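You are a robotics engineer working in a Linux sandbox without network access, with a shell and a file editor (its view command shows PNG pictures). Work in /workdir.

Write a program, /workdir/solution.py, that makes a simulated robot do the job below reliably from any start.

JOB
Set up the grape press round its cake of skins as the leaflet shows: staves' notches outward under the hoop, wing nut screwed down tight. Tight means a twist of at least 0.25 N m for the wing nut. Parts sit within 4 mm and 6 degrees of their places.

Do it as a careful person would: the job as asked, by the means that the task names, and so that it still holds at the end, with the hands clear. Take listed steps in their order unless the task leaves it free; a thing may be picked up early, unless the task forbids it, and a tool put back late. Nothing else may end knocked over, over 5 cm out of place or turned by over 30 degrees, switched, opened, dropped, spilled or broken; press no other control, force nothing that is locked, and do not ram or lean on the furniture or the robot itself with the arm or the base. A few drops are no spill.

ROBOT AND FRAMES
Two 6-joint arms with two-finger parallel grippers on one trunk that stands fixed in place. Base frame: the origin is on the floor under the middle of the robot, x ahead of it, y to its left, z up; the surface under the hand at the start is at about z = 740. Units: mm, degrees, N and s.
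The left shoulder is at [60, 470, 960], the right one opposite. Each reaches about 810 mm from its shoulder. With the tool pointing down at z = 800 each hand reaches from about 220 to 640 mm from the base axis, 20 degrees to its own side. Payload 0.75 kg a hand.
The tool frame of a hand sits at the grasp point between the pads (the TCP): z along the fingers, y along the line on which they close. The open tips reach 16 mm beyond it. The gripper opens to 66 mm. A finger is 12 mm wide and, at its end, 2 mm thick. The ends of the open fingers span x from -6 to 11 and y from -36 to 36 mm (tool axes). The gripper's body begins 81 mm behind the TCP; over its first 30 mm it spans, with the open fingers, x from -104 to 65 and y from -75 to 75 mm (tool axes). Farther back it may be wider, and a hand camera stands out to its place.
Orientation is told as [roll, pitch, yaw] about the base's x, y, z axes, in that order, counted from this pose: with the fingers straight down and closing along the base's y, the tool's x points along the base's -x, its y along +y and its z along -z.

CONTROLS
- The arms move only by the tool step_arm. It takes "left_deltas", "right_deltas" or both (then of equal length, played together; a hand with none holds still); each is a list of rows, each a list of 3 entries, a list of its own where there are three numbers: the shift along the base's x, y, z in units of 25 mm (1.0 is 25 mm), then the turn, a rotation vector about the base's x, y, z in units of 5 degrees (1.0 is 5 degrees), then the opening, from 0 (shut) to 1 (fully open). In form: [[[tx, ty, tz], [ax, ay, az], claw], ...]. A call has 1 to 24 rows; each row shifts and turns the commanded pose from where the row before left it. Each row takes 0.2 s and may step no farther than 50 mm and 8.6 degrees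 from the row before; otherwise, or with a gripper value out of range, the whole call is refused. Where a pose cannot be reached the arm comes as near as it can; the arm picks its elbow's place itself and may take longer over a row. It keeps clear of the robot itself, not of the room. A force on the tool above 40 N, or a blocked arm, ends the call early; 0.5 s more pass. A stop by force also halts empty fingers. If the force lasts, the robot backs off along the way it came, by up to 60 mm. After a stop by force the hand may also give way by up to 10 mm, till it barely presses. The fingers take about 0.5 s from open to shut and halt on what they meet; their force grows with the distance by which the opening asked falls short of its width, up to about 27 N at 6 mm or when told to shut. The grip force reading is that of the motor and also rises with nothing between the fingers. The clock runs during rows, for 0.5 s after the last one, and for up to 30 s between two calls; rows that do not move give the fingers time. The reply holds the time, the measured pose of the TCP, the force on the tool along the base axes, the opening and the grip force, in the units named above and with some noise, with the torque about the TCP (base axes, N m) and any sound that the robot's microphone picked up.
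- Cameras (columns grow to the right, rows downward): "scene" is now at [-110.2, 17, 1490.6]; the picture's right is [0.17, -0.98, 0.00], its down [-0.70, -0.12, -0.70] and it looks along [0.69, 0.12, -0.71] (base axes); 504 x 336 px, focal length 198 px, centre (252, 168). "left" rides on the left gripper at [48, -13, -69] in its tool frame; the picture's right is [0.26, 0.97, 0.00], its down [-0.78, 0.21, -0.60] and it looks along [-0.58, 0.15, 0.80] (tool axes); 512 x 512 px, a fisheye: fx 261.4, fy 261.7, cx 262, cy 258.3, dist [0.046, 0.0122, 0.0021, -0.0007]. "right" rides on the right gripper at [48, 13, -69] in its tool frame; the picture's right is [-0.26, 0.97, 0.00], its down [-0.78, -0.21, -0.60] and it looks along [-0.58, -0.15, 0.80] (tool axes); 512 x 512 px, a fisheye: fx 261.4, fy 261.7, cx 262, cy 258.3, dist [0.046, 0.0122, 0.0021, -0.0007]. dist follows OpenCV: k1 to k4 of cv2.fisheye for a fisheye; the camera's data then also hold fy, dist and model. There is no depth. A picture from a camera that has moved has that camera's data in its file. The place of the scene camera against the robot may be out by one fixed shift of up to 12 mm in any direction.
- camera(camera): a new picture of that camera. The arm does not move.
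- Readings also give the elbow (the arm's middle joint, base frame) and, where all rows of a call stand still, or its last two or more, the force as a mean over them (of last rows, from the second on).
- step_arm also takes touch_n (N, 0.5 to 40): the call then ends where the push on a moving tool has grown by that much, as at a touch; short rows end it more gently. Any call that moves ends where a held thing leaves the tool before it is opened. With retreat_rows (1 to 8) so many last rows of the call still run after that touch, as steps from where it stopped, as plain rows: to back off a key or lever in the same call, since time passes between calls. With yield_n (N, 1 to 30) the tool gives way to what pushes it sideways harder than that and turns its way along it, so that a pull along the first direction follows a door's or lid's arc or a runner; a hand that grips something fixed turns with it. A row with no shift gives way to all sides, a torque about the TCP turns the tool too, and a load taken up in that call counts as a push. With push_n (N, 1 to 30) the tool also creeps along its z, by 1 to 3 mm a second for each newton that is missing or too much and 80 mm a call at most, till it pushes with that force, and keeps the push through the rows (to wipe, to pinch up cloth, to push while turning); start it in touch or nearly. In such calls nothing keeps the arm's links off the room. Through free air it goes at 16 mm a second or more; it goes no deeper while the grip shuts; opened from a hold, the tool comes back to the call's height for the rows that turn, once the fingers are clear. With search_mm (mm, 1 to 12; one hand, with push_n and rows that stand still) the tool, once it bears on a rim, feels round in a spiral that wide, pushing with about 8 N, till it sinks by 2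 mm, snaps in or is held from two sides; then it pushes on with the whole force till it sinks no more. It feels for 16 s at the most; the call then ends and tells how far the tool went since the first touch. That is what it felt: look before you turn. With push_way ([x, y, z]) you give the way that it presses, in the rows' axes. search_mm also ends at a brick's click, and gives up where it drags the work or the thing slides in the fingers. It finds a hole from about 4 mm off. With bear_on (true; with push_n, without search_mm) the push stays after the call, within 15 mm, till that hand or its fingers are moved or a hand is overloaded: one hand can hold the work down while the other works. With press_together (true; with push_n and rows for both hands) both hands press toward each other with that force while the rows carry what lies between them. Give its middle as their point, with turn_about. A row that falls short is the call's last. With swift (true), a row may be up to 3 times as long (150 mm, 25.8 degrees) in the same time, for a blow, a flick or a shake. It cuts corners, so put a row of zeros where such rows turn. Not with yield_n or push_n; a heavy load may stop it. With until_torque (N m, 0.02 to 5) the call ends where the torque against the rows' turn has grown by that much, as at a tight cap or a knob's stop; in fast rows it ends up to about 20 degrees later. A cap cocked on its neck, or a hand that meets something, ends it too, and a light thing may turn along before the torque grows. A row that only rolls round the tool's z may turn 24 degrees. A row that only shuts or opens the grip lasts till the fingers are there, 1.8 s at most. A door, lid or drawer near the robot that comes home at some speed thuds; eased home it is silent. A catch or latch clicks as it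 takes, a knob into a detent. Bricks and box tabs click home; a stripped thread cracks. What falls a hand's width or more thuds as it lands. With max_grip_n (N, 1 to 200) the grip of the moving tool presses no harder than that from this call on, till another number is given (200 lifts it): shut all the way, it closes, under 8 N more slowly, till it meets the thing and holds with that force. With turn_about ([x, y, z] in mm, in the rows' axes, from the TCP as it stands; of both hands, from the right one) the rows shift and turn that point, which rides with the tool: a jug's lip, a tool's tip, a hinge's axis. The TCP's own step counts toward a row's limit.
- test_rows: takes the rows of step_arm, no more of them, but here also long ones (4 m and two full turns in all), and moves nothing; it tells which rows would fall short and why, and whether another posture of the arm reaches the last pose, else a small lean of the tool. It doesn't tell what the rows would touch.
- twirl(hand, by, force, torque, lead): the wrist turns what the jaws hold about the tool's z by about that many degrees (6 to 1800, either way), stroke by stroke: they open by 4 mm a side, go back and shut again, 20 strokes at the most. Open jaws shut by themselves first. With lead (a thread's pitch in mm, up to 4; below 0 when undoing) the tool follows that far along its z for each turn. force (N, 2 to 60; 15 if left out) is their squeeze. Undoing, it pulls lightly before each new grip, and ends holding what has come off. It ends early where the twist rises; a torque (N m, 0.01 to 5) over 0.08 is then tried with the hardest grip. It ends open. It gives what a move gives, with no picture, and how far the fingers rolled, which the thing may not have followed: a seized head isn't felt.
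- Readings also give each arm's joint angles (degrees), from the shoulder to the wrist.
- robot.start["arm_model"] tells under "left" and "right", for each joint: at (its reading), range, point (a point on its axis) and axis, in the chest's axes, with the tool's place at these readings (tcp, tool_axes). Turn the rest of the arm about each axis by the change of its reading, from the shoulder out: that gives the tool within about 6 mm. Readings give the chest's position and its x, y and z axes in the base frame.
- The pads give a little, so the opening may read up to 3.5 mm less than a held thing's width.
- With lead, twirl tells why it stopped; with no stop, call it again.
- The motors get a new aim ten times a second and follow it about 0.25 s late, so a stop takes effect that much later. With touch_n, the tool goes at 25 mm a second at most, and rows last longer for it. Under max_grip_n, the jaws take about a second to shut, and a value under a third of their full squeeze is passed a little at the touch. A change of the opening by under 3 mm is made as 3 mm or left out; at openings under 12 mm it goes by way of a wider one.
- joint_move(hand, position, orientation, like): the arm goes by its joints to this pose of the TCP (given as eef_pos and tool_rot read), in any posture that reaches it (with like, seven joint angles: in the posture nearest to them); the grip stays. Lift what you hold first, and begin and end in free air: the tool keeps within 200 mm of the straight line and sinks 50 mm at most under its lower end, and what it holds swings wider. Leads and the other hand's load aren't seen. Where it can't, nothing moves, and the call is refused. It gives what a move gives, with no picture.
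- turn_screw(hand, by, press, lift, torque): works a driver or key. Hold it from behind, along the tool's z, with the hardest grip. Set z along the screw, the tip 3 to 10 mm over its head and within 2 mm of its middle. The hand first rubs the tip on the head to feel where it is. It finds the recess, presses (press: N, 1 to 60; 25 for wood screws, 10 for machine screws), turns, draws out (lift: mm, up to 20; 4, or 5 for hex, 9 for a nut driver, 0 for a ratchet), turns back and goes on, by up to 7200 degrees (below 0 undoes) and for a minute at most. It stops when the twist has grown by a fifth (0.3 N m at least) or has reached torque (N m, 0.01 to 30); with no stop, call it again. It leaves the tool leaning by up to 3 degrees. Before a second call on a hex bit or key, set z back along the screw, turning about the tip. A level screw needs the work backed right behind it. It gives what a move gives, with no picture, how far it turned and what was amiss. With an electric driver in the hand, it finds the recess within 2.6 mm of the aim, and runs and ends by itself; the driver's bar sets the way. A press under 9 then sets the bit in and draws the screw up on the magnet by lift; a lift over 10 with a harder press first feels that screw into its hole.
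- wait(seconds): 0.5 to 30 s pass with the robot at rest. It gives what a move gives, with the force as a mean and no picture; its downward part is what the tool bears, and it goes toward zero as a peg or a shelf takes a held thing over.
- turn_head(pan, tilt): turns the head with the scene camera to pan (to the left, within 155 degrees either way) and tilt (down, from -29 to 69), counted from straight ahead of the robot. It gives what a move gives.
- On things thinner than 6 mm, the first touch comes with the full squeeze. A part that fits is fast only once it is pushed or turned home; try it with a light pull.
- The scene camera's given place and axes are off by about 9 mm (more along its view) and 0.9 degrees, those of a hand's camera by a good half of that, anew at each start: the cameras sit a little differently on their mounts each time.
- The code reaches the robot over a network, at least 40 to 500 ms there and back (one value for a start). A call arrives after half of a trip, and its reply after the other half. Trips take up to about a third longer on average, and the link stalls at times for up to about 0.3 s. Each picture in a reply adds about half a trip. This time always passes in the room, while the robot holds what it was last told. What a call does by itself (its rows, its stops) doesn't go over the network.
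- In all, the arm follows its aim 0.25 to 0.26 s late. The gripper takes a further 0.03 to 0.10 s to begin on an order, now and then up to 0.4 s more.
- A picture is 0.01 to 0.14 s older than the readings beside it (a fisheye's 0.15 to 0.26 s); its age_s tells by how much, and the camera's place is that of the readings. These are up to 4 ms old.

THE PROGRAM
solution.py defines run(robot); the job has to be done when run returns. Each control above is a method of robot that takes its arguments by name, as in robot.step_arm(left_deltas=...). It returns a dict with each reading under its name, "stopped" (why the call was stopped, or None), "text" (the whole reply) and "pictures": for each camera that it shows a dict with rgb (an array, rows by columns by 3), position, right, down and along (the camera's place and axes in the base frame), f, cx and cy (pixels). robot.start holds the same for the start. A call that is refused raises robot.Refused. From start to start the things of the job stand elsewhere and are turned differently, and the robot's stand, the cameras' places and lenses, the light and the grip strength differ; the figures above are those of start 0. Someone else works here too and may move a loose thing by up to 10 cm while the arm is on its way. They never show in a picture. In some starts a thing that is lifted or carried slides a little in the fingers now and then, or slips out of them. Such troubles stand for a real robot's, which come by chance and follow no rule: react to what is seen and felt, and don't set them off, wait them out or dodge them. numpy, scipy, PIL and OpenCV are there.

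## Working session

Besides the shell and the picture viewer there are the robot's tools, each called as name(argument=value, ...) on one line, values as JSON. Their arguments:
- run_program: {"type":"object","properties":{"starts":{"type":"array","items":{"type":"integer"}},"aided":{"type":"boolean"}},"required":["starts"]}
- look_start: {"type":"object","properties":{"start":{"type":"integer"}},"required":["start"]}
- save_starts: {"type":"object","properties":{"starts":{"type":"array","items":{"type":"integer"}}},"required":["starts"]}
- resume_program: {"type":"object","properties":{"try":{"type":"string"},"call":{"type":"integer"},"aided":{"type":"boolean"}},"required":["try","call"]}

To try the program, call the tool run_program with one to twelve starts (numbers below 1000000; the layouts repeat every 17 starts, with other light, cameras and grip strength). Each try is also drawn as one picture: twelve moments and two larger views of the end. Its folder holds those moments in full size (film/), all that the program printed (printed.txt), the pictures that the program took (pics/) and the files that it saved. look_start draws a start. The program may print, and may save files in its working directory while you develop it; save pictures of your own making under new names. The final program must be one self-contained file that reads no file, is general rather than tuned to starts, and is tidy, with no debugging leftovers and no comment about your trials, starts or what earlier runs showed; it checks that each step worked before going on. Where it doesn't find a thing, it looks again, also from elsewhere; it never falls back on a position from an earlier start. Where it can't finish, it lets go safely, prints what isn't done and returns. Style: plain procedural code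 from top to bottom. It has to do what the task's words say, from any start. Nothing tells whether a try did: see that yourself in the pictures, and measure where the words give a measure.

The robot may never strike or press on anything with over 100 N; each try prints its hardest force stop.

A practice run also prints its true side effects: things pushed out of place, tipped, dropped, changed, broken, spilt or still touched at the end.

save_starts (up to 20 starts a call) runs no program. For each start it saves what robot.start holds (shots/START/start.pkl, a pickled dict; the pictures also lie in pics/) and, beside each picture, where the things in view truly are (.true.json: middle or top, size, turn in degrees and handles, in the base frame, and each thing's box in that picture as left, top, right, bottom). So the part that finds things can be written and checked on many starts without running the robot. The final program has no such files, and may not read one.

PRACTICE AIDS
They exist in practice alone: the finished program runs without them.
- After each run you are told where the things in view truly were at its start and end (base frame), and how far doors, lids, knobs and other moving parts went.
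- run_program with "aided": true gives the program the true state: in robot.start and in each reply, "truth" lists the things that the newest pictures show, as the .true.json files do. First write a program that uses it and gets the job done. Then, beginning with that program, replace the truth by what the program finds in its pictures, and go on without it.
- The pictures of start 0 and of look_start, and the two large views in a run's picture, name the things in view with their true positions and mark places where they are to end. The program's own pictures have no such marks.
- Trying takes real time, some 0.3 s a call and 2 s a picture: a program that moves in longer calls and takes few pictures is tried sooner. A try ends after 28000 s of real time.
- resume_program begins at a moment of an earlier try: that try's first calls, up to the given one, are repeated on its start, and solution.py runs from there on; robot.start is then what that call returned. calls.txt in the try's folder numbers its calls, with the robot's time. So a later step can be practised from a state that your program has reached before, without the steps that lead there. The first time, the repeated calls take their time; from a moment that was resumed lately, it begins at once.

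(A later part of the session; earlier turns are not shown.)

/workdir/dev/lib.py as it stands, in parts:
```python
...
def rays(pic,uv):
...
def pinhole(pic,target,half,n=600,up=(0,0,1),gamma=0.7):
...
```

View /workdir/tmp/a.png

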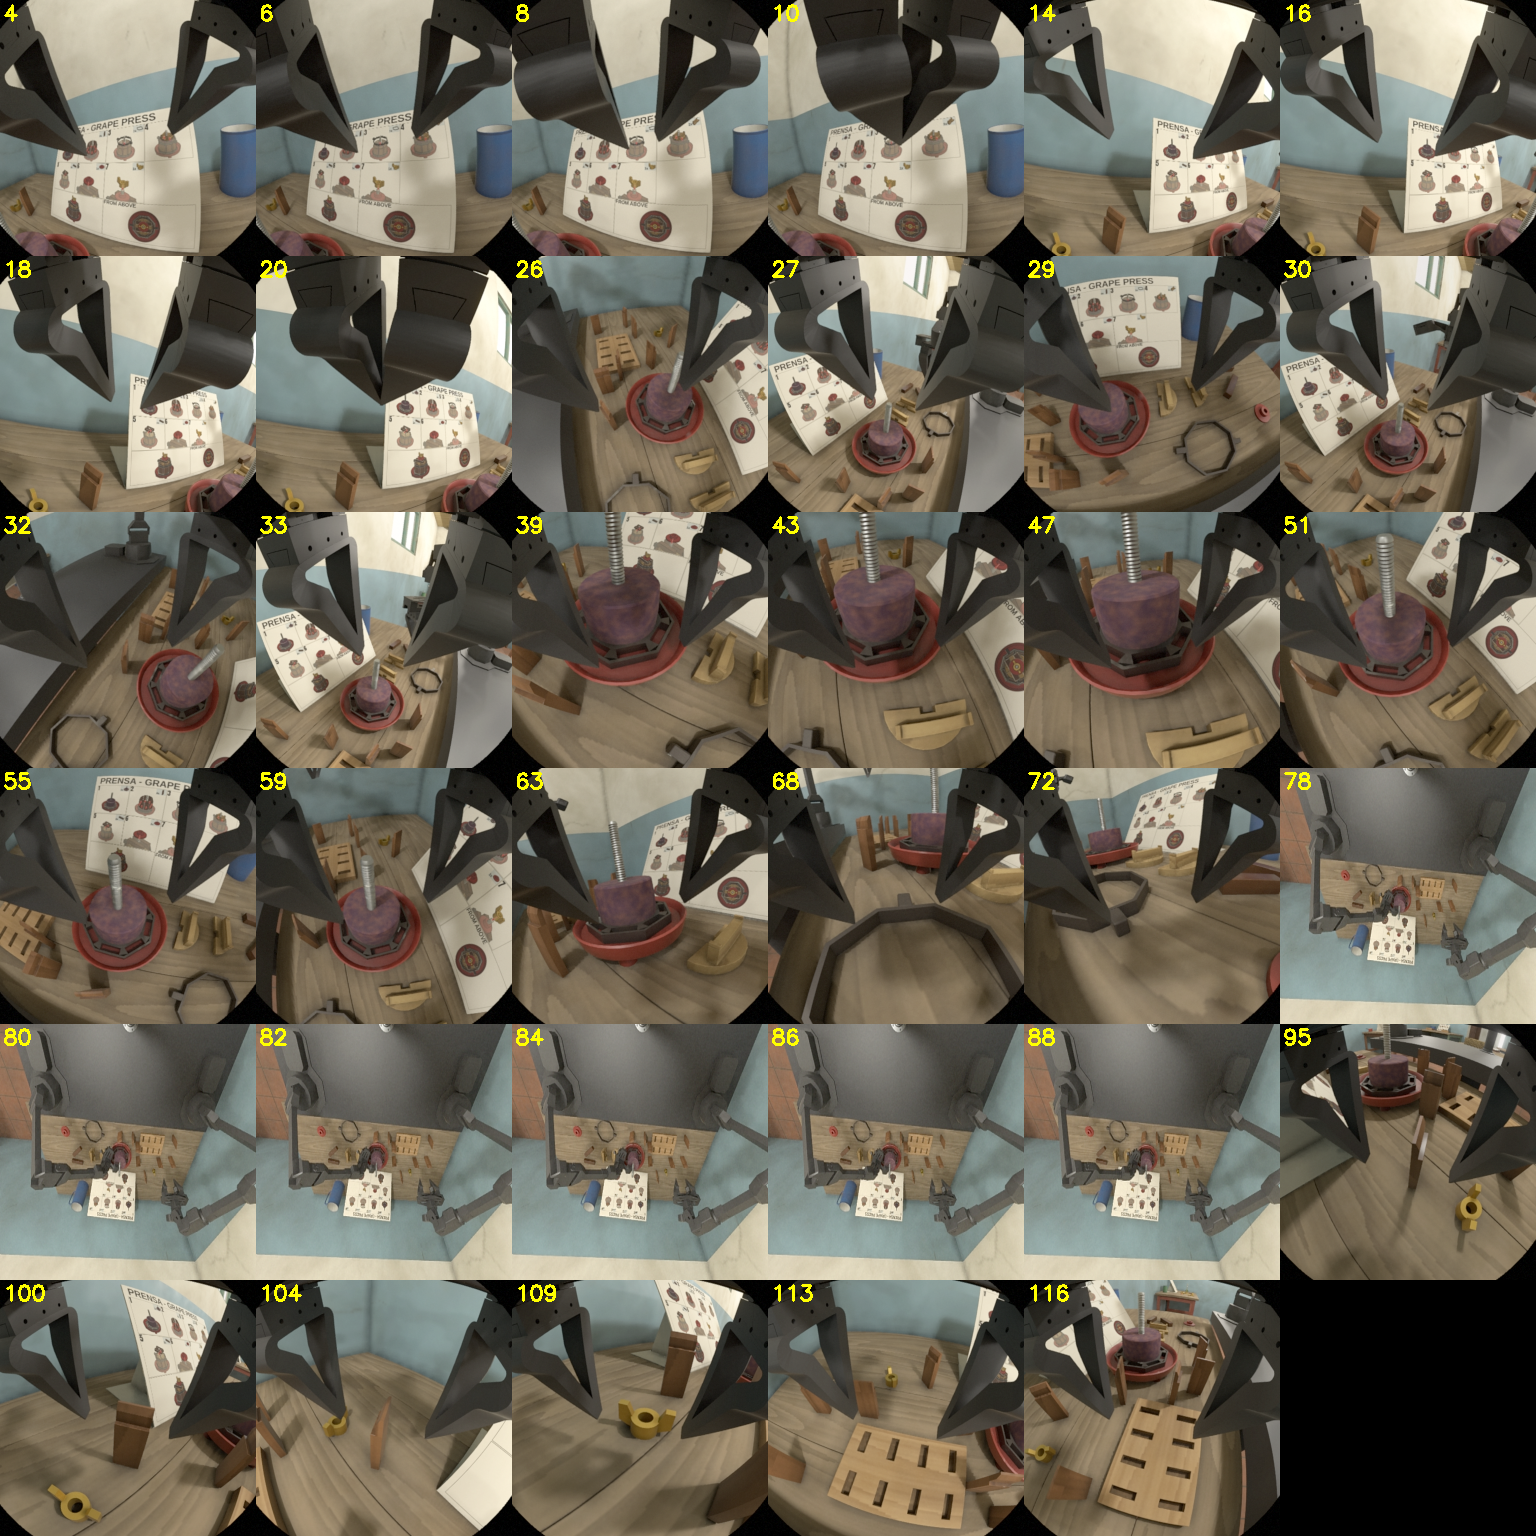

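```bash
cd /workdir; cat > dev/v2.py <<'E'
import sys; sys.path.insert(0,'/workdir/dev')
from lib import *
L=pickle.load(open('runs/007_start15/log.pkl','rb'))
def P(i): return list(L[i][2]['pictures'].values())[0]
def crop(i,u,v,half,n=500):
    p=P(i); d=rays(p,[[511-2*u,511-2*v]])[0]
    return pinhole(p,p['position']+100*d,half,n,up=np.array(p['down']),gamma=0.5)
def sheet(name,items,c=3):
    ims=[crop(*it) for it in items]
    cv2.imwrite(name,np.vstack([np.hstack(ims[i:i+c]) for i in range(0,len(ims),c)]))
sheet('tmp/a.png',[(39,135,130,26),(47,115,135,28),(51,125,150,24),(59,120,170,20),(51,105,40,14),(43,118,145,24),(95,140,148,28),(100,133,150,30),(109,135,140,25)])
E
python3 dev/v2.py
```

```text
(no output)
```

View /workdir/tmp/a.png

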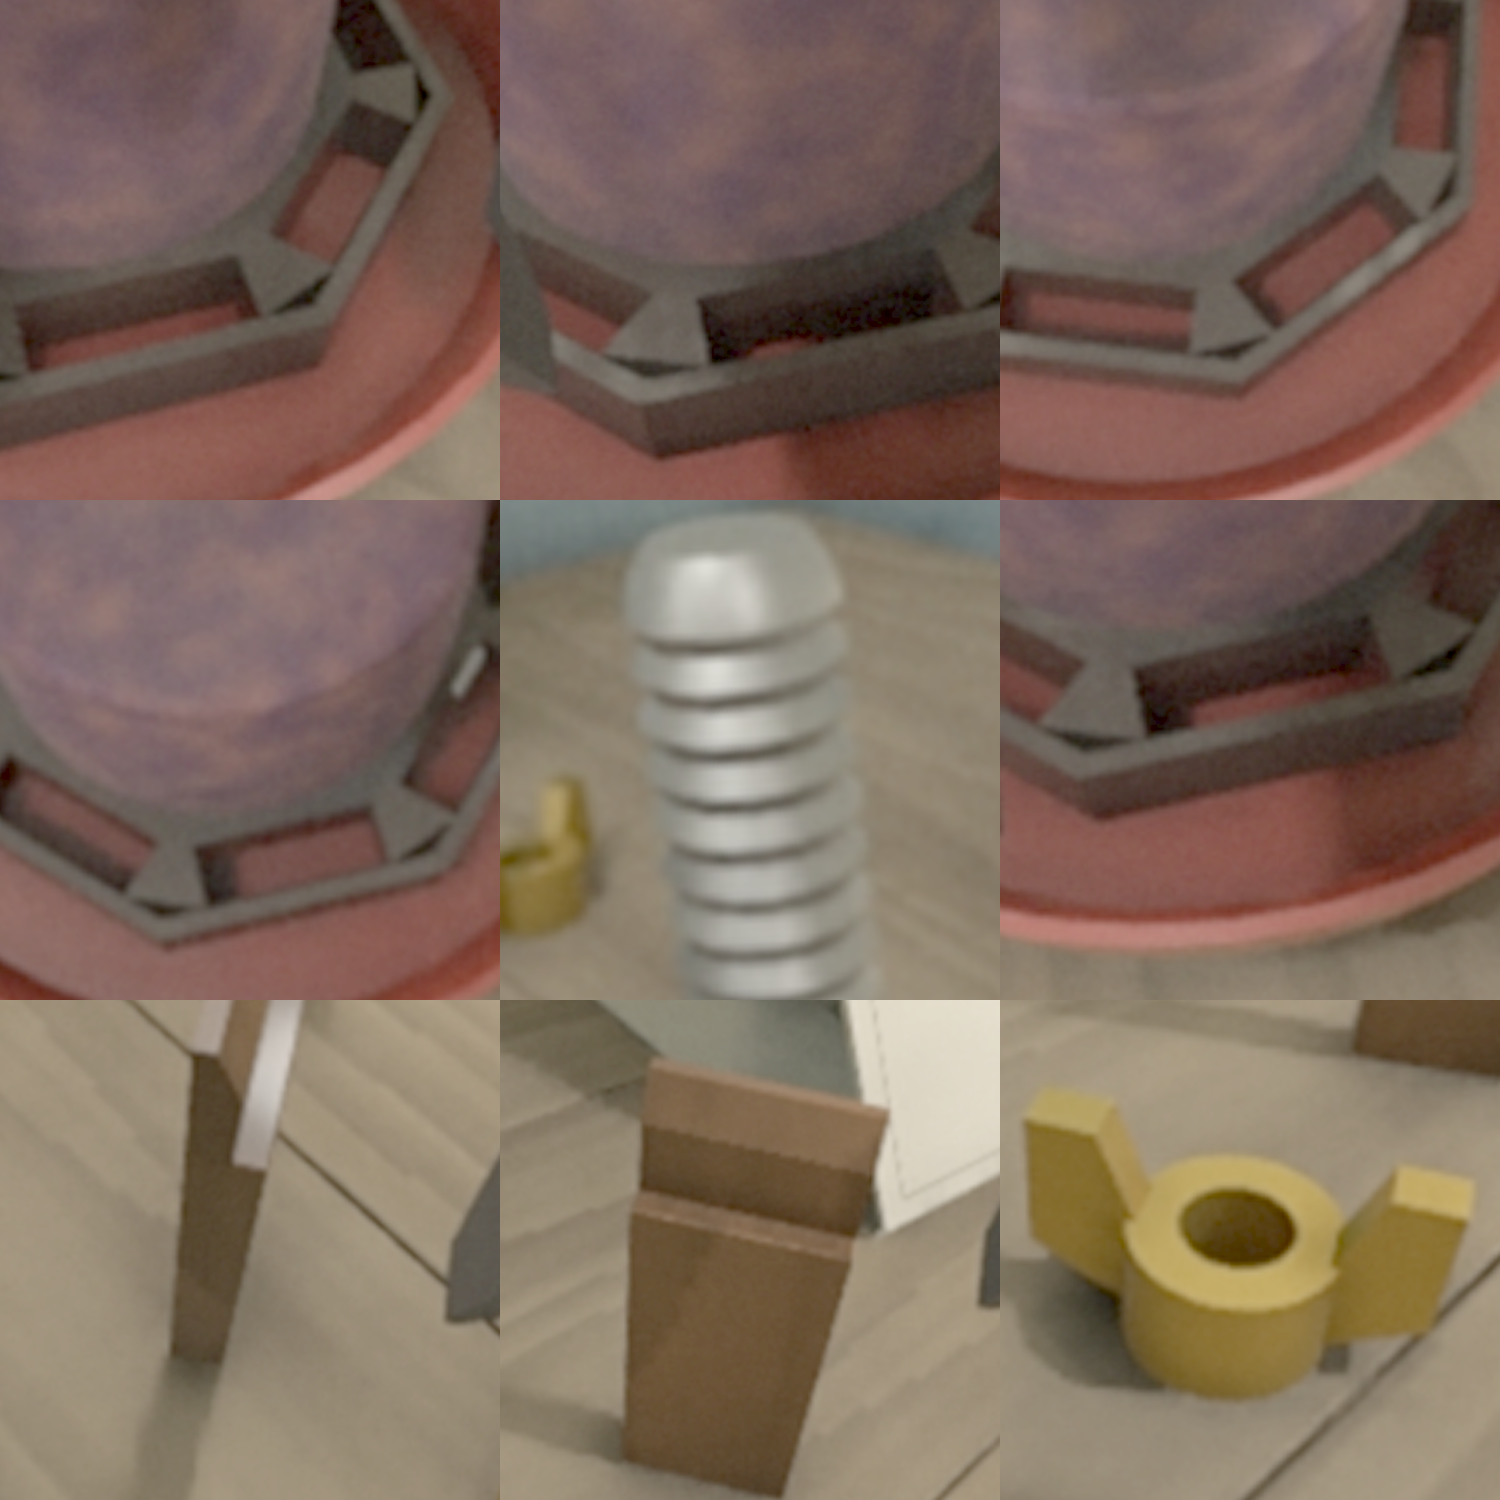

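```bash
cd /workdir && ls -la . dev runs && cat solution.py
```

```text
.:
total 40
drwxr-xr-x  8 agent agent 4096 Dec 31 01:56 .
drwxr-xr-x 22 root  root  4096 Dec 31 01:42 ..
drwxr-xr-x  3 agent agent 4096 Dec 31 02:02 dev
drwxr-xr-x  2 agent agent 4096 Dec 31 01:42 pics
drwxr-xr-x  9 agent agent 4096 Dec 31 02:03 runs
drwxr-xr-x 19 agent agent 4096 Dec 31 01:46 shots
-rw-r--r--  1 agent agent 2542 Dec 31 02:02 solution.py
drwxr-xr-x  3 agent agent 4096 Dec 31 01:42 start0
drwxr-xr-x  2 agent agent 4096 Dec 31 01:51 tmp

dev:
total 96
drwxr-xr-x 3 agent agent 4096 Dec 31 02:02 .
drwxr-xr-x 8 agent agent 4096 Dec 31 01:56 ..
drwxr-xr-x 2 agent agent 4096 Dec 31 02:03 __pycache__
-rw-r--r-- 1 agent agent 3468 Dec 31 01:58 bundle.py
-rw-r--r-- 1 agent agent 1285 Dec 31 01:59 cal0.py
-rw-r--r-- 1 agent agent 1820 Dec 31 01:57 camfit.py
-rw-r--r-- 1 agent agent 1411 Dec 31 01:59 dim.pkl
-rw-r--r-- 1 agent agent 4800 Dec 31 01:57 fit.py
-rw-r--r-- 1 agent agent 1265 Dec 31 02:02 fr0.py
-rw-r--r-- 1 agent agent 1299 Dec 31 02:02 fr1.py
-rw-r--r-- 1 agent agent 1099 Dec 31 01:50 k0.py
-rw-r--r-- 1 agent agent 6783 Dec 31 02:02 lib.py
-rw-r--r-- 1 agent agent  572 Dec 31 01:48 mont.py
-rw-r--r-- 1 agent agent 2441 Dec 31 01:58 shapes.py
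-rw-r--r-- 1 agent agent  507 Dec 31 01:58 show.py
-rw-r--r-- 1 agent agent  661 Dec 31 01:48 tr.py
-rw-r--r-- 1 agent agent  579 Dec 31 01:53 v1.py
-rw-r--r-- 1 agent agent  642 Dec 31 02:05 v2.py
-rw-r--r-- 1 agent agent  435 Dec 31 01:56 v3.py
-rw-r--r-- 1 agent agent  922 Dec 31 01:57 v4.py
-rw-r--r-- 1 agent agent 6220 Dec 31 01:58 vis.py

runs:
total 36
drwxr-xr-x 9 agent agent 4096 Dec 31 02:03 .
drwxr-xr-x 8 agent agent 4096 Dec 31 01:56 ..
drwxr-xr-x 3 agent agent 4096 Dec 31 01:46 002_start1
drwxr-xr-x 4 agent agent 4096 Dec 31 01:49 003_start15
drwxr-xr-x 4 agent agent 4096 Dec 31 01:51 004_start15
drwxr-xr-x 4 agent agent 4096 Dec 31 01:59 005_start15
drwxr-xr-x 4 agent agent 4096 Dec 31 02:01 006_start4
drwxr-xr-x 4 agent agent 4096 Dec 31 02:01 006_start9
drwxr-xr-x 4 agent agent 4096 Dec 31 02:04 007_start15
import sys; sys.path.insert(0,'/workdir/dev')
from lib import *
def run(robot):
    D=Dev2(robot)
    D.to('left',[330,300,1050],tool(0),fix=0)
    D.to('right',[480,-230,1000],tool(30,50),fix=0)
    for g in (1,0.66,0.33,0):
        D.go('right',g=g,still=3);D.pic('right')
    D.go('right',g=1)
    D.to('left',[480,230,1000],tool(-30,50),fix=0)
    for g in (1,0.66,0.33,0):
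        D.go('left',g=g,still=3);D.pic('left')
    D.go('left',g=0.5)
    D.to('left',[330,130,1080],tool(-60,20),fix=0)
    D.to('right',[380,-30,1060],tool(60,60),fix=0)
    for R in (tool(-75,25),):
        D.to('left',[340,110,1100],R,fix=0)
    for R in (tool(90,0),tool(0,0),tool(135,0)):
        D.to('right',[330,-120,1000],R,fix=0);D.pic('right');D.pic('left')
    D.to('left',[330,300,1050],tool(0),g=1,fix=0)
    c=np.array([421,-38,740.])
    D.to('right',[330,-200,1000],tool(45),fix=0)
    for az,r,z,lean in ((45,95,850,0),(90,95,850,0),(90,85,830,10),(67,80,900,-5),(30,70,960,0),(90,70,960,0),(60,140,850,40)):
        u=np.array([np.cos(np.radians(az)),np.sin(np.radians(az)),0])
        if D.to('right',np.r_[(c-r*u)[:2],z],tool(az,lean)) is not None: D.go('right',still=1);D.pic('right')
    D.to('right',[330,-200,900],tool(45),fix=0)
    D.to('right',[284,-220,790],tool(90,20));D.go('right',still=1);D.pic('right')
    D.to('right',[284,-380,790],tool(60,25));D.go('right',still=1);D.pic('right')
    D.to('right',[330,-200,900],tool(90),g=0,fix=0)
    D.to('right',[380,-170,860],tool(90),fix=0)
    D.to('right',[365,-150,785],tool(60))
    for i in range(6):
        D.go('right',D.cmd['right'][0]+[3,6,0],still=1);print([t for t in D.pic('scene')['truth'] if 'press' in t['name']][:1])
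    D.to('right',[360,-160,900],tool(60),g=1,fix=0)
    D.to('right',[330,-300,1000],tool(0),fix=0)
    s=np.array([562,223,800.])
    D.to('left',[540,260,950],tool(-30),fix=0)
    D.to('left',[590,240,870],tool(-145,0));D.go('left',still=1);D.pic('left')
    D.to('left',[540,260,900],tool(-55),fix=0)
    D.to('left',[545,250,865],tool(-55,20));D.go('left',still=1);D.pic('left')
    D.to('left',[540,205,870],tool(35,15));D.go('left',still=1);D.pic('left')
    D.to('left',[540,260,930],tool(0),fix=0)
    D.to('left',[525,345,800],tool(-60,15));D.go('left',still=1);D.pic('left')
    D.to('left',[525,345,930],tool(0),fix=0)
    D.to('left',[350,250,900],tool(0),fix=0);D.go('left',still=1);D.pic('left')
    D.to('left',[350,250,900],tool(-90),fix=0);D.go('left',still=1);D.pic('left')
    D.to('left',[350,250,1000],tool(0),fix=0)
    D.save()
```

```bash
cd /workdir && cat dev/lib.py dev/vis.py dev/shapes.py
```

```text
import numpy as np, pickle, os, cv2
from scipy.spatial.transform import Rotation as Rot
np.set_printoptions(precision=2,suppress=True,linewidth=170)
R0=np.diag([-1.,1,-1])
def rot(rpy): return Rot.from_euler('xyz',rpy,degrees=True).as_matrix()@R0
def rpy(R): return Rot.from_matrix(R@R0).as_euler('xyz',degrees=True)
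def rv(v): return Rot.from_rotvec(np.asarray(v,float),degrees=True).as_matrix()
def Rz(a): return rv([0,0,a])
def Ry(a): return rv([0,a,0])
def Rx(a): return rv([a,0,0])
SH={'left':np.array([60,470,960.]),'right':np.array([60,-470,960.])}
SG={'left':-1,'right':1}
LIM=np.array([[-175,175],[-104,70],[2,178],[-175,175],[-105,126],[-175,175]])
def fk(h,q):
    q=np.asarray(q,float)
    if len(q)==7:q=q[[0,1,3,4,5,6]]
    s=SG[h]
    R=Rz(s*q[0])@Ry(q[1]); p=SH[h]+R@[59.6,0,300]
    R=R@Ry(q[2]); p=p+R@[0,0,300]
    R=R@Rz(s*q[3])@Ry(q[4])@Rz(s*q[5])
    return p+R@[0,0,199.7],R
L1=np.hypot(59.6,300);A1=np.degrees(np.arctan2(59.6,300))
def ik(h,p,R):
    s=SG[h]; w=np.asarray(p)-199.7*R[:,2]-SH[h]
    d=np.linalg.norm(w)
    if d>L1+300: return None
    az=np.degrees(np.arctan2(w[1],w[0]))
    e=np.degrees(np.arccos((d*d-L1*L1-9e4)/(600*L1)))
    q1=np.degrees(np.arctan2(np.hypot(w[0],w[1]),w[2]))-np.degrees(np.arctan2(300*np.sin(np.radians(e)),L1+300*np.cos(np.radians(e))))-A1
    q2=e+A1
    M=(Rz(az)@Ry(q1+q2)).T@R
    a=np.degrees(np.arctan2(M[1,2],M[0,2]));b=np.degrees(np.arccos(M[2,2]));c=np.degrees(np.arctan2(M[2,1],-M[2,0]))
    return np.array([s*az,q1,q2,s*a,b,s*c])
class Dev:
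    def __init__(s,robot):
        s.robot=robot; s.r=robot.start; s.log=[('start',{},robot.start)]
        s.cmd={h:[np.array(s.r[h+'_eef_pos']),rot(s.r[h+'_tool_rot'])] for h in SH}
        s.g={h:s.r[h+'_grip_width']/66 for h in SH}
    def call(s,name,**k):
        r=getattr(s.robot,name)(**k)
        s.log.append((name,k,r))
        if name!='camera' and name!='test_rows': s.r=r
        return r
    def show(s,h,tag=''):
        r=s.r
        extra=[f'{k}: {v}' for k,v in r.items() if not any(k.endswith(x) for x in('text','time','_eef_pos','_tool_rot','_contact_force','_ft_torque','_grip_width','_gripper_force','_joint angles','_elbow','chest position','chest axes','tilt','truth','pictures','z of','arm_model')) and v is not None]
        print(len(s.log)-1,tag,h,'t',r['time'],'p',r[h+'_eef_pos'],'e',np.array(r[h+'_eef_pos'])-s.cmd[h][0],'rot',r[h+'_tool_rot'],'F',r[h+'_contact_force'],'T',r[h+'_ft_torque'],'w',r[h+'_grip_width'],r[h+'_gripper_force'],'q',r[h+'_joint angles'],*extra)
    def go(s,h,p=None,R=None,g=None,v=30,still=0,**k):
        p=s.cmd[h][0] if p is None else np.array(p,float)
        if R is None: R=s.cmd[h][1]
        R=np.array(R,float)
        if R.ndim==1:R=rot(R)
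        if g is not None:s.g[h]=g
        q=ik(h,p,R)
        if q is None or (q<LIM[:,0]).any() or (q>LIM[:,1]).any(): print('UNREACHABLE',h,p,rpy(R),q); return None
        d=p-s.cmd[h][0]; w=Rot.from_matrix(R@s.cmd[h][1].T).as_rotvec(degrees=True)
        n=int(max(1,np.ceil(np.linalg.norm(d)/v),np.ceil(np.linalg.norm(w)/8)))
        rows=[[(d/n/25).tolist(),(w/n/5).tolist(),min(1.,float(s.g[h]))]]*n+[[[0,0,0],[0,0,0],min(1.,float(s.g[h]))]]*still
        for i in range(0,len(rows),24):
            r=s.call('step_arm',**{h+'_deltas':rows[i:i+24]},**k)
            if r['stopped']:break
        s.cmd[h]=[p,R]
        s.show(h)
        if r['stopped'] or any('out of reach' in k for k in r): s.sync(h)
        return r
    def sync(s,h): s.cmd[h]=[np.array(s.r[h+'_eef_pos']),rot(s.r[h+'_tool_rot'])]
    def pic(s,c):
        r=s.call('camera',camera=c); print(len(s.log)-1,'pic',c); return r
    def save(s): pickle.dump(s.log,open('log.pkl','wb'))
CAMP={'left':np.array([48,-13,-69.]),'right':np.array([48,13,-69.])}
CAMR={'left':np.array([[0.26,0.97,0],[-0.78,0.21,-0.6],[-0.58,0.15,0.8]]).T,'right':np.array([[-0.26,0.97,0],[-0.78,-0.21,-0.6],[-0.58,-0.15,0.8]]).T}
def aim(h,target,dist,R,ray=(-0.25,0,1)):
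    "TCP so that the target lies at dist along the tool-frame ray from the camera"
    R=rot(R) if np.ndim(R)==1 else R
    ray=np.array(ray)/np.linalg.norm(ray)
    return np.array(target)-R@(CAMP[h]+dist*ray),R
def proj(pic,X):
    Rc=np.array([pic['right'],pic['down'],pic['along']])
    Y=(np.atleast_2d(X)-pic['position'])@Rc.T
    if 'dist' not in pic: return np.c_[pic['cx']+pic['f']*Y[:,0]/Y[:,2],pic['cy']+pic['f']*Y[:,1]/Y[:,2]]
    r=np.hypot(Y[:,0],Y[:,1]);t=np.arctan2(r,Y[:,2]);k=pic['dist']
    td=t*(1+k[0]*t**2+k[1]*t**4+k[2]*t**6+k[3]*t**8)/np.maximum(r,1e-9)
    return np.c_[pic['cx']+pic['f']*td*Y[:,0],pic['cy']+pic['fy']*td*Y[:,1]]
def rays(pic,uv):
    uv=np.atleast_2d(uv).astype(float)
    x=(uv[:,0]-pic['cx'])/pic['f'];y=(uv[:,1]-pic['cy'])/pic.get('fy',pic['f'])
    Rc=np.array([pic['right'],pic['down'],pic['along']])
    if 'dist' not in pic:
        d=np.c_[x,y,np.ones(len(x))]; d/=np.linalg.norm(d,axis=1)[:,None]; return d@Rc
    td=np.hypot(x,y);t=td.copy();k=pic['dist']
    for _ in range(12): t=td/(1+k[0]*t**2+k[1]*t**4+k[2]*t**6+k[3]*t**8)
    s=np.sin(t)/np.maximum(td,1e-9)
    return np.c_[x*s,y*s,np.cos(t)]@Rc
def pinhole(pic,target,half,n=600,up=(0,0,1),gamma=0.7):
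    "a pinhole view of the picture toward target; half = half field in mm at the target"
    a=np.array(target,float)-pic['position'];D=np.linalg.norm(a);a/=D
    r=np.cross(a,up);r/=np.linalg.norm(r);d=np.cross(a,r)
    u=np.linspace(-half,half,n)
    X=np.array(target)+u[None,:,None]*r+u[:,None,None]*d
    m=proj(pic,X.reshape(-1,3)).reshape(n,n,2).astype('f4')
    im=cv2.remap(np.ascontiguousarray(pic['rgb'][:,:,::-1]),m[...,0],m[...,1],cv2.INTER_CUBIC)
    return (255*(im/255.)**gamma).astype('u1')
DQ15={'left':np.array([-0.92,1.42,-3.46,0.79,5.43,-1.77]),'right':np.array([2.51,-0.19,0.55,-5.86,-1.72,1.21])}
def tool(az,lean=0,roll=0):
    "fingers lean by lean toward azimuth az; roll about the tool's own axis"
    return Rz(az)@Ry(-lean)@Rz(roll)@R0
class Dev2(Dev):
    dq=DQ15
    def true(s,h):
        p,R=np.array(s.r[h+'_eef_pos']),rot(s.r[h+'_tool_rot']);q=np.array(s.r[h+'_joint angles'])[[0,1,3,4,5,6]]
        p0,Q0=fk(h,q);p1,Q1=fk(h,q+s.dq[h]);return p+p1-p0,Q1@Q0.T@R
    def to(s,h,p,R=None,g=None,fix=1,**k):
        R=s.true(h)[1] if R is None else R
        q=ik(h,p,R)
        if q is None: print('UNREACH',p);return None
        pr,Rr=fk(h,q-s.dq[h])
        for i in range(1+fix):
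            pn,Rn=np.array(s.r[h+'_eef_pos']),rot(s.r[h+'_tool_rot'])
            if i and np.linalg.norm(pr-pn)<1:break
            r=s.go(h,s.cmd[h][0]+pr-pn,Rr@Rn.T@s.cmd[h][1],g,still=1,**k)
            if r is None or r['stopped']:break
        return r
    def view(s,h,c,dist,R,ray=(-0.2,0,1),g=None):
        p,R=aim(h,c,dist,R,ray)
        if s.to(h,p,R,g) is not None: s.go(h,still=1);s.pic(h)
import numpy as np, cv2
from scipy.spatial.transform import Rotation as Rot
def rv(v): return Rot.from_rotvec(np.asarray(v,float),degrees=True).as_matrix()
def pose(p=(0,0,0),R=np.eye(3)):
    T=np.eye(4);T[:3,:3]=R;T[:3,3]=p;return T
def flat(x,y,z,yaw): return pose((x,y,z),rv((0,0,yaw)))
inv=np.linalg.inv
def apply(T,X): return np.asarray(X)@T[:3,:3].T+T[:3,3]
def nudge(v): return pose(v[:3],rv(v[3:]))
def gap(T): return np.r_[T[:3,3],Rot.from_matrix(T[:3,:3]).as_rotvec(degrees=True)]
def ring(apothem,n,start=0.5):
    a=(np.arange(n)+start)*2*np.pi/n
    return apothem/np.cos(np.pi/n)*np.c_[np.cos(a),np.sin(a)]
def circle(r,n=32): return ring(r*(1+np.cos(np.pi/n))/2,n)
def rect(x0,x1,y0,y1): return np.array([[x0,y0],[x1,y0],[x1,y1],[x0,y1]],float)
def prism(outline,z0,z1,stuff='',holes=(),frame=np.eye(4),top=None):
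    lo=apply(frame,np.c_[outline,np.full(len(outline),z0)]);hi=apply(frame,np.c_[outline if top is None else top,np.full(len(outline),z1)])
    lo2,hi2=np.roll(lo,-1,0),np.roll(hi,-1,0)
    side=np.cross(lo2-lo,hi-lo);side/=np.linalg.norm(side,axis=1)[:,None]
    up=np.tile(frame[:3,2],(len(lo),1))
    n=np.vstack([side,up[0],-up[0]])
    d=(n*np.vstack([lo,hi[0],lo[0]])).sum(1)
    edges=np.vstack([np.stack([lo,lo2,side,-up],1),np.stack([hi,hi2,side,up],1),np.stack([lo,hi,side,np.roll(side,1,0)],1)])
    return dict(n=n,d=d,stuff=stuff,holes=holes,edges=np.vstack([edges]+[h['edges'] for h in holes]))
def span(s,o,D):
    den=D@s['n'].T
    t=(s['d']-s['n']@o)/np.where(np.abs(den)<1e-9,1e-9,den)
    a=np.where(den<0,t,-1e9);b=np.where(den>=0,t,1e9)
    i=a.argmax(1);j=b.argmin(1);r=np.arange(len(D))
    return a[r,i],b[r,j],s['n'][i],-s['n'][j]
def cast(scene,D):
    "scene: [(solids, pose in camera)]"
    depth=np.full(len(D),1e9);normal=np.zeros((len(D),3));stuff=np.full(len(D),'',object);who=np.full(len(D),-1)
    for k,(shape,T) in enumerate(scene):
        o=-T[:3,3]@T[:3,:3];E=D@T[:3,:3]
        for s in shape:
            t,end,n,_=span(s,o,E)
            hit=np.flatnonzero((t<end)&(t>0))
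            t,end,n=t[hit],end[hit],n[hit]
            for h in s['holes']:
                a,b,_,m=span(h,o,E[hit])
                w=(a<=t+1e-3)&(b>t)
                t[w]=b[w];n[w]=m[w]
            w=(t<end-1e-3)&(t<depth[hit]-1e-3)
            hit=hit[w];depth[hit]=t[w];normal[hit]=n[w]@T[:3,:3].T;stuff[hit]=s['stuff'];who[hit]=k
    return depth,normal,stuff,who
def pixel(pic,Y):
    r=np.hypot(Y[...,0],Y[...,1])+1e-9;t=np.arctan2(r,Y[...,2])
    if 'dist' in pic:
        k=pic['dist'];u=t*t;s=t*(1+u*(k[0]+u*(k[1]+u*(k[2]+u*k[3]))))/r
    else: s=1/Y[...,2]
    return np.stack([pic['cx']+pic['f']*s*Y[...,0],pic['cy']+pic.get('fy',pic['f'])*s*Y[...,1]],-1)
def sight(pic,uv):
    x=(uv[...,0]-pic['cx'])/pic['f'];y=(uv[...,1]-pic['cy'])/pic.get('fy',pic['f'])
    td=np.hypot(x,y)+1e-9
    if 'dist' in pic:
        t=td;k=pic['dist']
        for _ in range(8): u=t*t;t=td/(1+u*(k[0]+u*(k[1]+u*(k[2]+u*k[3]))))
    else: t=np.arctan(td)
    s=np.sin(t)/td
    return np.stack([x*s,y*s,np.cos(t)],-1)
def campose(pic):
    R=Rot.from_matrix(np.array([pic['right'],pic['down'],pic['along']]).T).as_matrix()
    return pose(pic['position'],R)
def inside(pic,uv):
    h,w=pic['rgb'].shape[:2]
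    ok=(uv[...,0]>3)&(uv[...,0]<w-4)&(uv[...,1]>3)&(uv[...,1]<h-4)
    if 'dist' in pic: ok&=np.hypot(uv[...,0]-pic['cx'],uv[...,1]-pic['cy'])<292
    return ok
def outline(pic,scene,k,step=3.0):
    "visible edge points of scene[k]: edge index, fraction, 2d normal, stuffs"
    shape,T=scene[k]
    E=np.vstack([s['edges'] for s in shape])
    o=-T[:3,3]@T[:3,:3]
    f1=((o-E[:,0])*E[:,2]).sum(1);f2=((o-E[:,0])*E[:,3]).sum(1)
    sharp=(E[:,2]*E[:,3]).sum(1)<0.9
    use=np.flatnonzero(sharp|(f1*f2<0))
    ln=np.linalg.norm(pixel(pic,apply(T,E[use,0]))-pixel(pic,apply(T,E[use,1])),axis=1)
    cnt=np.minimum(np.floor(np.cumsum(ln)/step)-np.floor((np.cumsum(ln)-ln)/step),200).astype(int)
    e=np.repeat(use,cnt);fr=np.concatenate([(np.arange(c)+0.5)/max(c,1) for c in cnt])
    X=E[e,0]+fr[:,None]*(E[e,1]-E[e,0])
    Y=apply(T,X);uv=pixel(pic,Y)
    tg=pixel(pic,apply(T,X+1e-3*(E[e,1]-E[e,0])))-uv
    nn=np.c_[-tg[:,1],tg[:,0]]/(np.linalg.norm(tg,axis=1)[:,None]+1e-12)
    m=len(X)
    Ds=sight(pic,np.vstack([uv-0.3*nn,uv+0.3*nn,uv-2*nn,uv+2*nn]))
    dep,nor,stf,who=[a.reshape(4,m,*a.shape[1:]) for a in cast(scene,Ds)]
    dist=np.linalg.norm(Y,axis=1)
    near=np.minimum(dep[0],dep[1])
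    real=((nor[0]*nor[1]).sum(1)<0.9)|(stf[0]!=stf[1])|(np.abs(dep[0]-dep[1])>6)
    tol=np.where(sharp[e],2.5,12)
    seen=(np.abs(near-dist)<tol)&(np.where(dep[0]<dep[1],who[0],who[1])==k)
    clean=((nor[0]*nor[2]).sum(1)>0.6)|(dep[0]>1e8)&(dep[2]>1e8)
    clean&=((nor[1]*nor[3]).sum(1)>0.6)|(dep[1]>1e8)&(dep[3]>1e8)
    ok=real&seen&inside(pic,uv)
    return dict(e=e[ok],fr=fr[ok],X=X[ok],uv=uv[ok],nn=nn[ok],a=stf[0][ok],b=stf[1][ok],clean=clean[ok])
def logimg(pic):
    if 'log' not in pic: pic['log']=np.log(cv2.GaussianBlur(pic['rgb'].astype('f4'),(0,0),0.6)+12)
    return pic['log']
def sample(img,uv):
    uv=uv.astype('f4');sh=uv.shape[:-1]
    uv=uv.reshape(sh[0],-1,2)
    return cv2.remap(img,uv[...,0],uv[...,1],cv2.INTER_LINEAR,borderMode=cv2.BORDER_REPLICATE).reshape(*sh,*img.shape[2:])
def response(pic,uv,nn,reach):
    s=np.arange(-reach-1,reach+1.01,0.5)
    tg=np.c_[nn[:,1],-nn[:,0]]
    P=uv[:,None,None]+s[None,:,None,None]*nn[:,None,None]+np.array([-1.2,0,1.2])[None,None,:,None]*tg[:,None,None]
    c=sample(logimg(pic),P).mean(2)
    g=c[:,4:]-c[:,:-4]
    lum=g.mean(2);ch=g-lum[...,None]
    return s[2:-2],np.sqrt(lum**2+4*(ch**2).sum(2)),g
def peaks(s,m):
    c=m[:,1:-1];pk=(c>m[:,:-2])&(c>=m[:,2:])
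    off=s[1:-1]+0.5*0.5*(m[:,:-2]-m[:,2:])/np.minimum(m[:,:-2]-2*c+m[:,2:],-1e-9)*pk
    return off,np.where(pk,np.clip((c-0.03)/0.15,0,1),0)
def draw(pic,scene,scale=3,pts=None,color=(0,255,0)):
    im=(255*(pic['rgb'][:,:,::-1]/255.)**0.7).astype('u1')
    im=cv2.resize(im,None,fx=scale,fy=scale,interpolation=cv2.INTER_CUBIC)
    for k in range(len(scene)):
        o=outline(pic,scene,k,2.0)
        for u in (o['uv']+0.5)*scale-0.5: cv2.circle(im,(int(round(u[0])),int(round(u[1]))),0 if scale<3 else 1,color,-1)
    return im
from vis import *
SIDE=pose(R=rv((90,0,0)))   # outline (x,z), extruded along -y
DIM=dict(tray_r=102,tray_r0=95,tray_in0=92,tray_in=98,tray_z0=14,tray_z1=40,floor=26,ring_out=71,ring_z=44,slot_in=52.5,slot_out=66.5,slot_w=20,cake_r=48,cake_z=98,sp_r=7,sp_z=201,ring_in=52,lip=3,
 st_sh=74,st_up=2,st_ch=89,st_top=-3,hoop_out=67,hoop_in=62,lug_w=7,lug_z0=0,lug_z1=18,
 b_r=52.5,b_x0=0.5,b_t=12,n_x=9,n_y=9,c_x0=17,c_x1=33,c_y=40,c_z=38,l_y=36,
 pl_t=8,pl_boss=18,pl_hole=8.5,nut_h=20,nut_hole=8,wing_t=5,wing_x0=15,wing_x1=21,wing_z0=6,wing_x2=30,wing_z1=20)
def shapes(D=DIM):
    g=type('G',(),D)
    S={}
    slots=[prism(rect(g.slot_in,g.slot_out,-g.slot_w,g.slot_w),g.floor-1,g.ring_z+1,frame=flat(0,0,0,45*k)) for k in range(8)]
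    S['press base']=[prism(circle(g.tray_r0,48),g.tray_z0,g.tray_z1,'red',[prism(circle(g.tray_in0,48),g.floor,g.tray_z1+0.01,top=circle(g.tray_in,48))],top=circle(g.tray_r,48)),
      prism(ring(g.ring_out,8),g.floor,g.ring_z,'iron',slots),prism(circle(g.cake_r),g.ring_z,g.cake_z,'cake'),prism(circle(g.sp_r,16),g.cake_z,g.sp_z,'steel')]
    S['oak stave']=[prism(rect(-6,6,-19,19),0,g.st_sh,'oak'),prism([[-6,g.st_sh],[g.st_up,g.st_sh],[g.st_up,g.st_ch],[g.st_top,102],[-6,102]],-19,19,'oak',frame=SIDE)]
    S['iron hoop']=[prism(ring(g.hoop_out,8),0,18,'iron',[prism(ring(g.hoop_in,8),-1,19)])]+[prism(rect(g.hoop_out,90.5,-g.lug_w,g.lug_w),g.lug_z0,g.lug_z1,'iron',frame=flat(0,0,0,a)) for a in(0,180)]
    a=np.linspace(-1,1,17)*np.arccos(g.b_x0/g.b_r)
    S['half board']=[prism(g.b_r*np.c_[np.cos(a),np.sin(a)],0,g.b_t,'pine',[prism(rect(-1,g.n_x,-g.n_y,g.n_y),-1,g.b_t+1)]),prism(rect(g.c_x0,g.c_x1,-g.c_y,g.c_y),g.b_t,g.c_z,'pine'),
      prism(rect(g.c_x0,g.c_x1,g.l_y,g.c_y),g.c_z,41,'pine'),prism(rect(g.c_x0,g.c_x1,-g.c_y,-g.l_y),g.c_z,41,'pine')]
    S['dark block']=[prism(rect(-50,50,-12,12),0,24,'dark')]
    bore=[prism(circle(g.pl_hole,16),-1,21)]
    S['pressure plate']=[prism(circle(34),0,g.pl_t,'red',bore),prism(circle(g.pl_boss,24),g.pl_t,20,'red',bore)]
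    S['wing nut']=[prism(circle(16,24),0,g.nut_h,'brass',[prism(circle(g.nut_hole,16),-1,30)])]+[prism([[g.wing_x0,0.1],[g.wing_x2,g.wing_z0],[30,34],[g.wing_x1,34],[g.wing_x0,g.wing_z1]],-g.wing_t,g.wing_t,'brass',frame=flat(0,0,0,a)@SIDE) for a in(0,180)]
    return S
def truepose(t):
    T=flat(t['centre'][0],t['centre'][1],t['foot_top_z'][0],t['yaw'])
    if t['name']=='half board': T=T@pose((-26.5,0,0))
    return T
```

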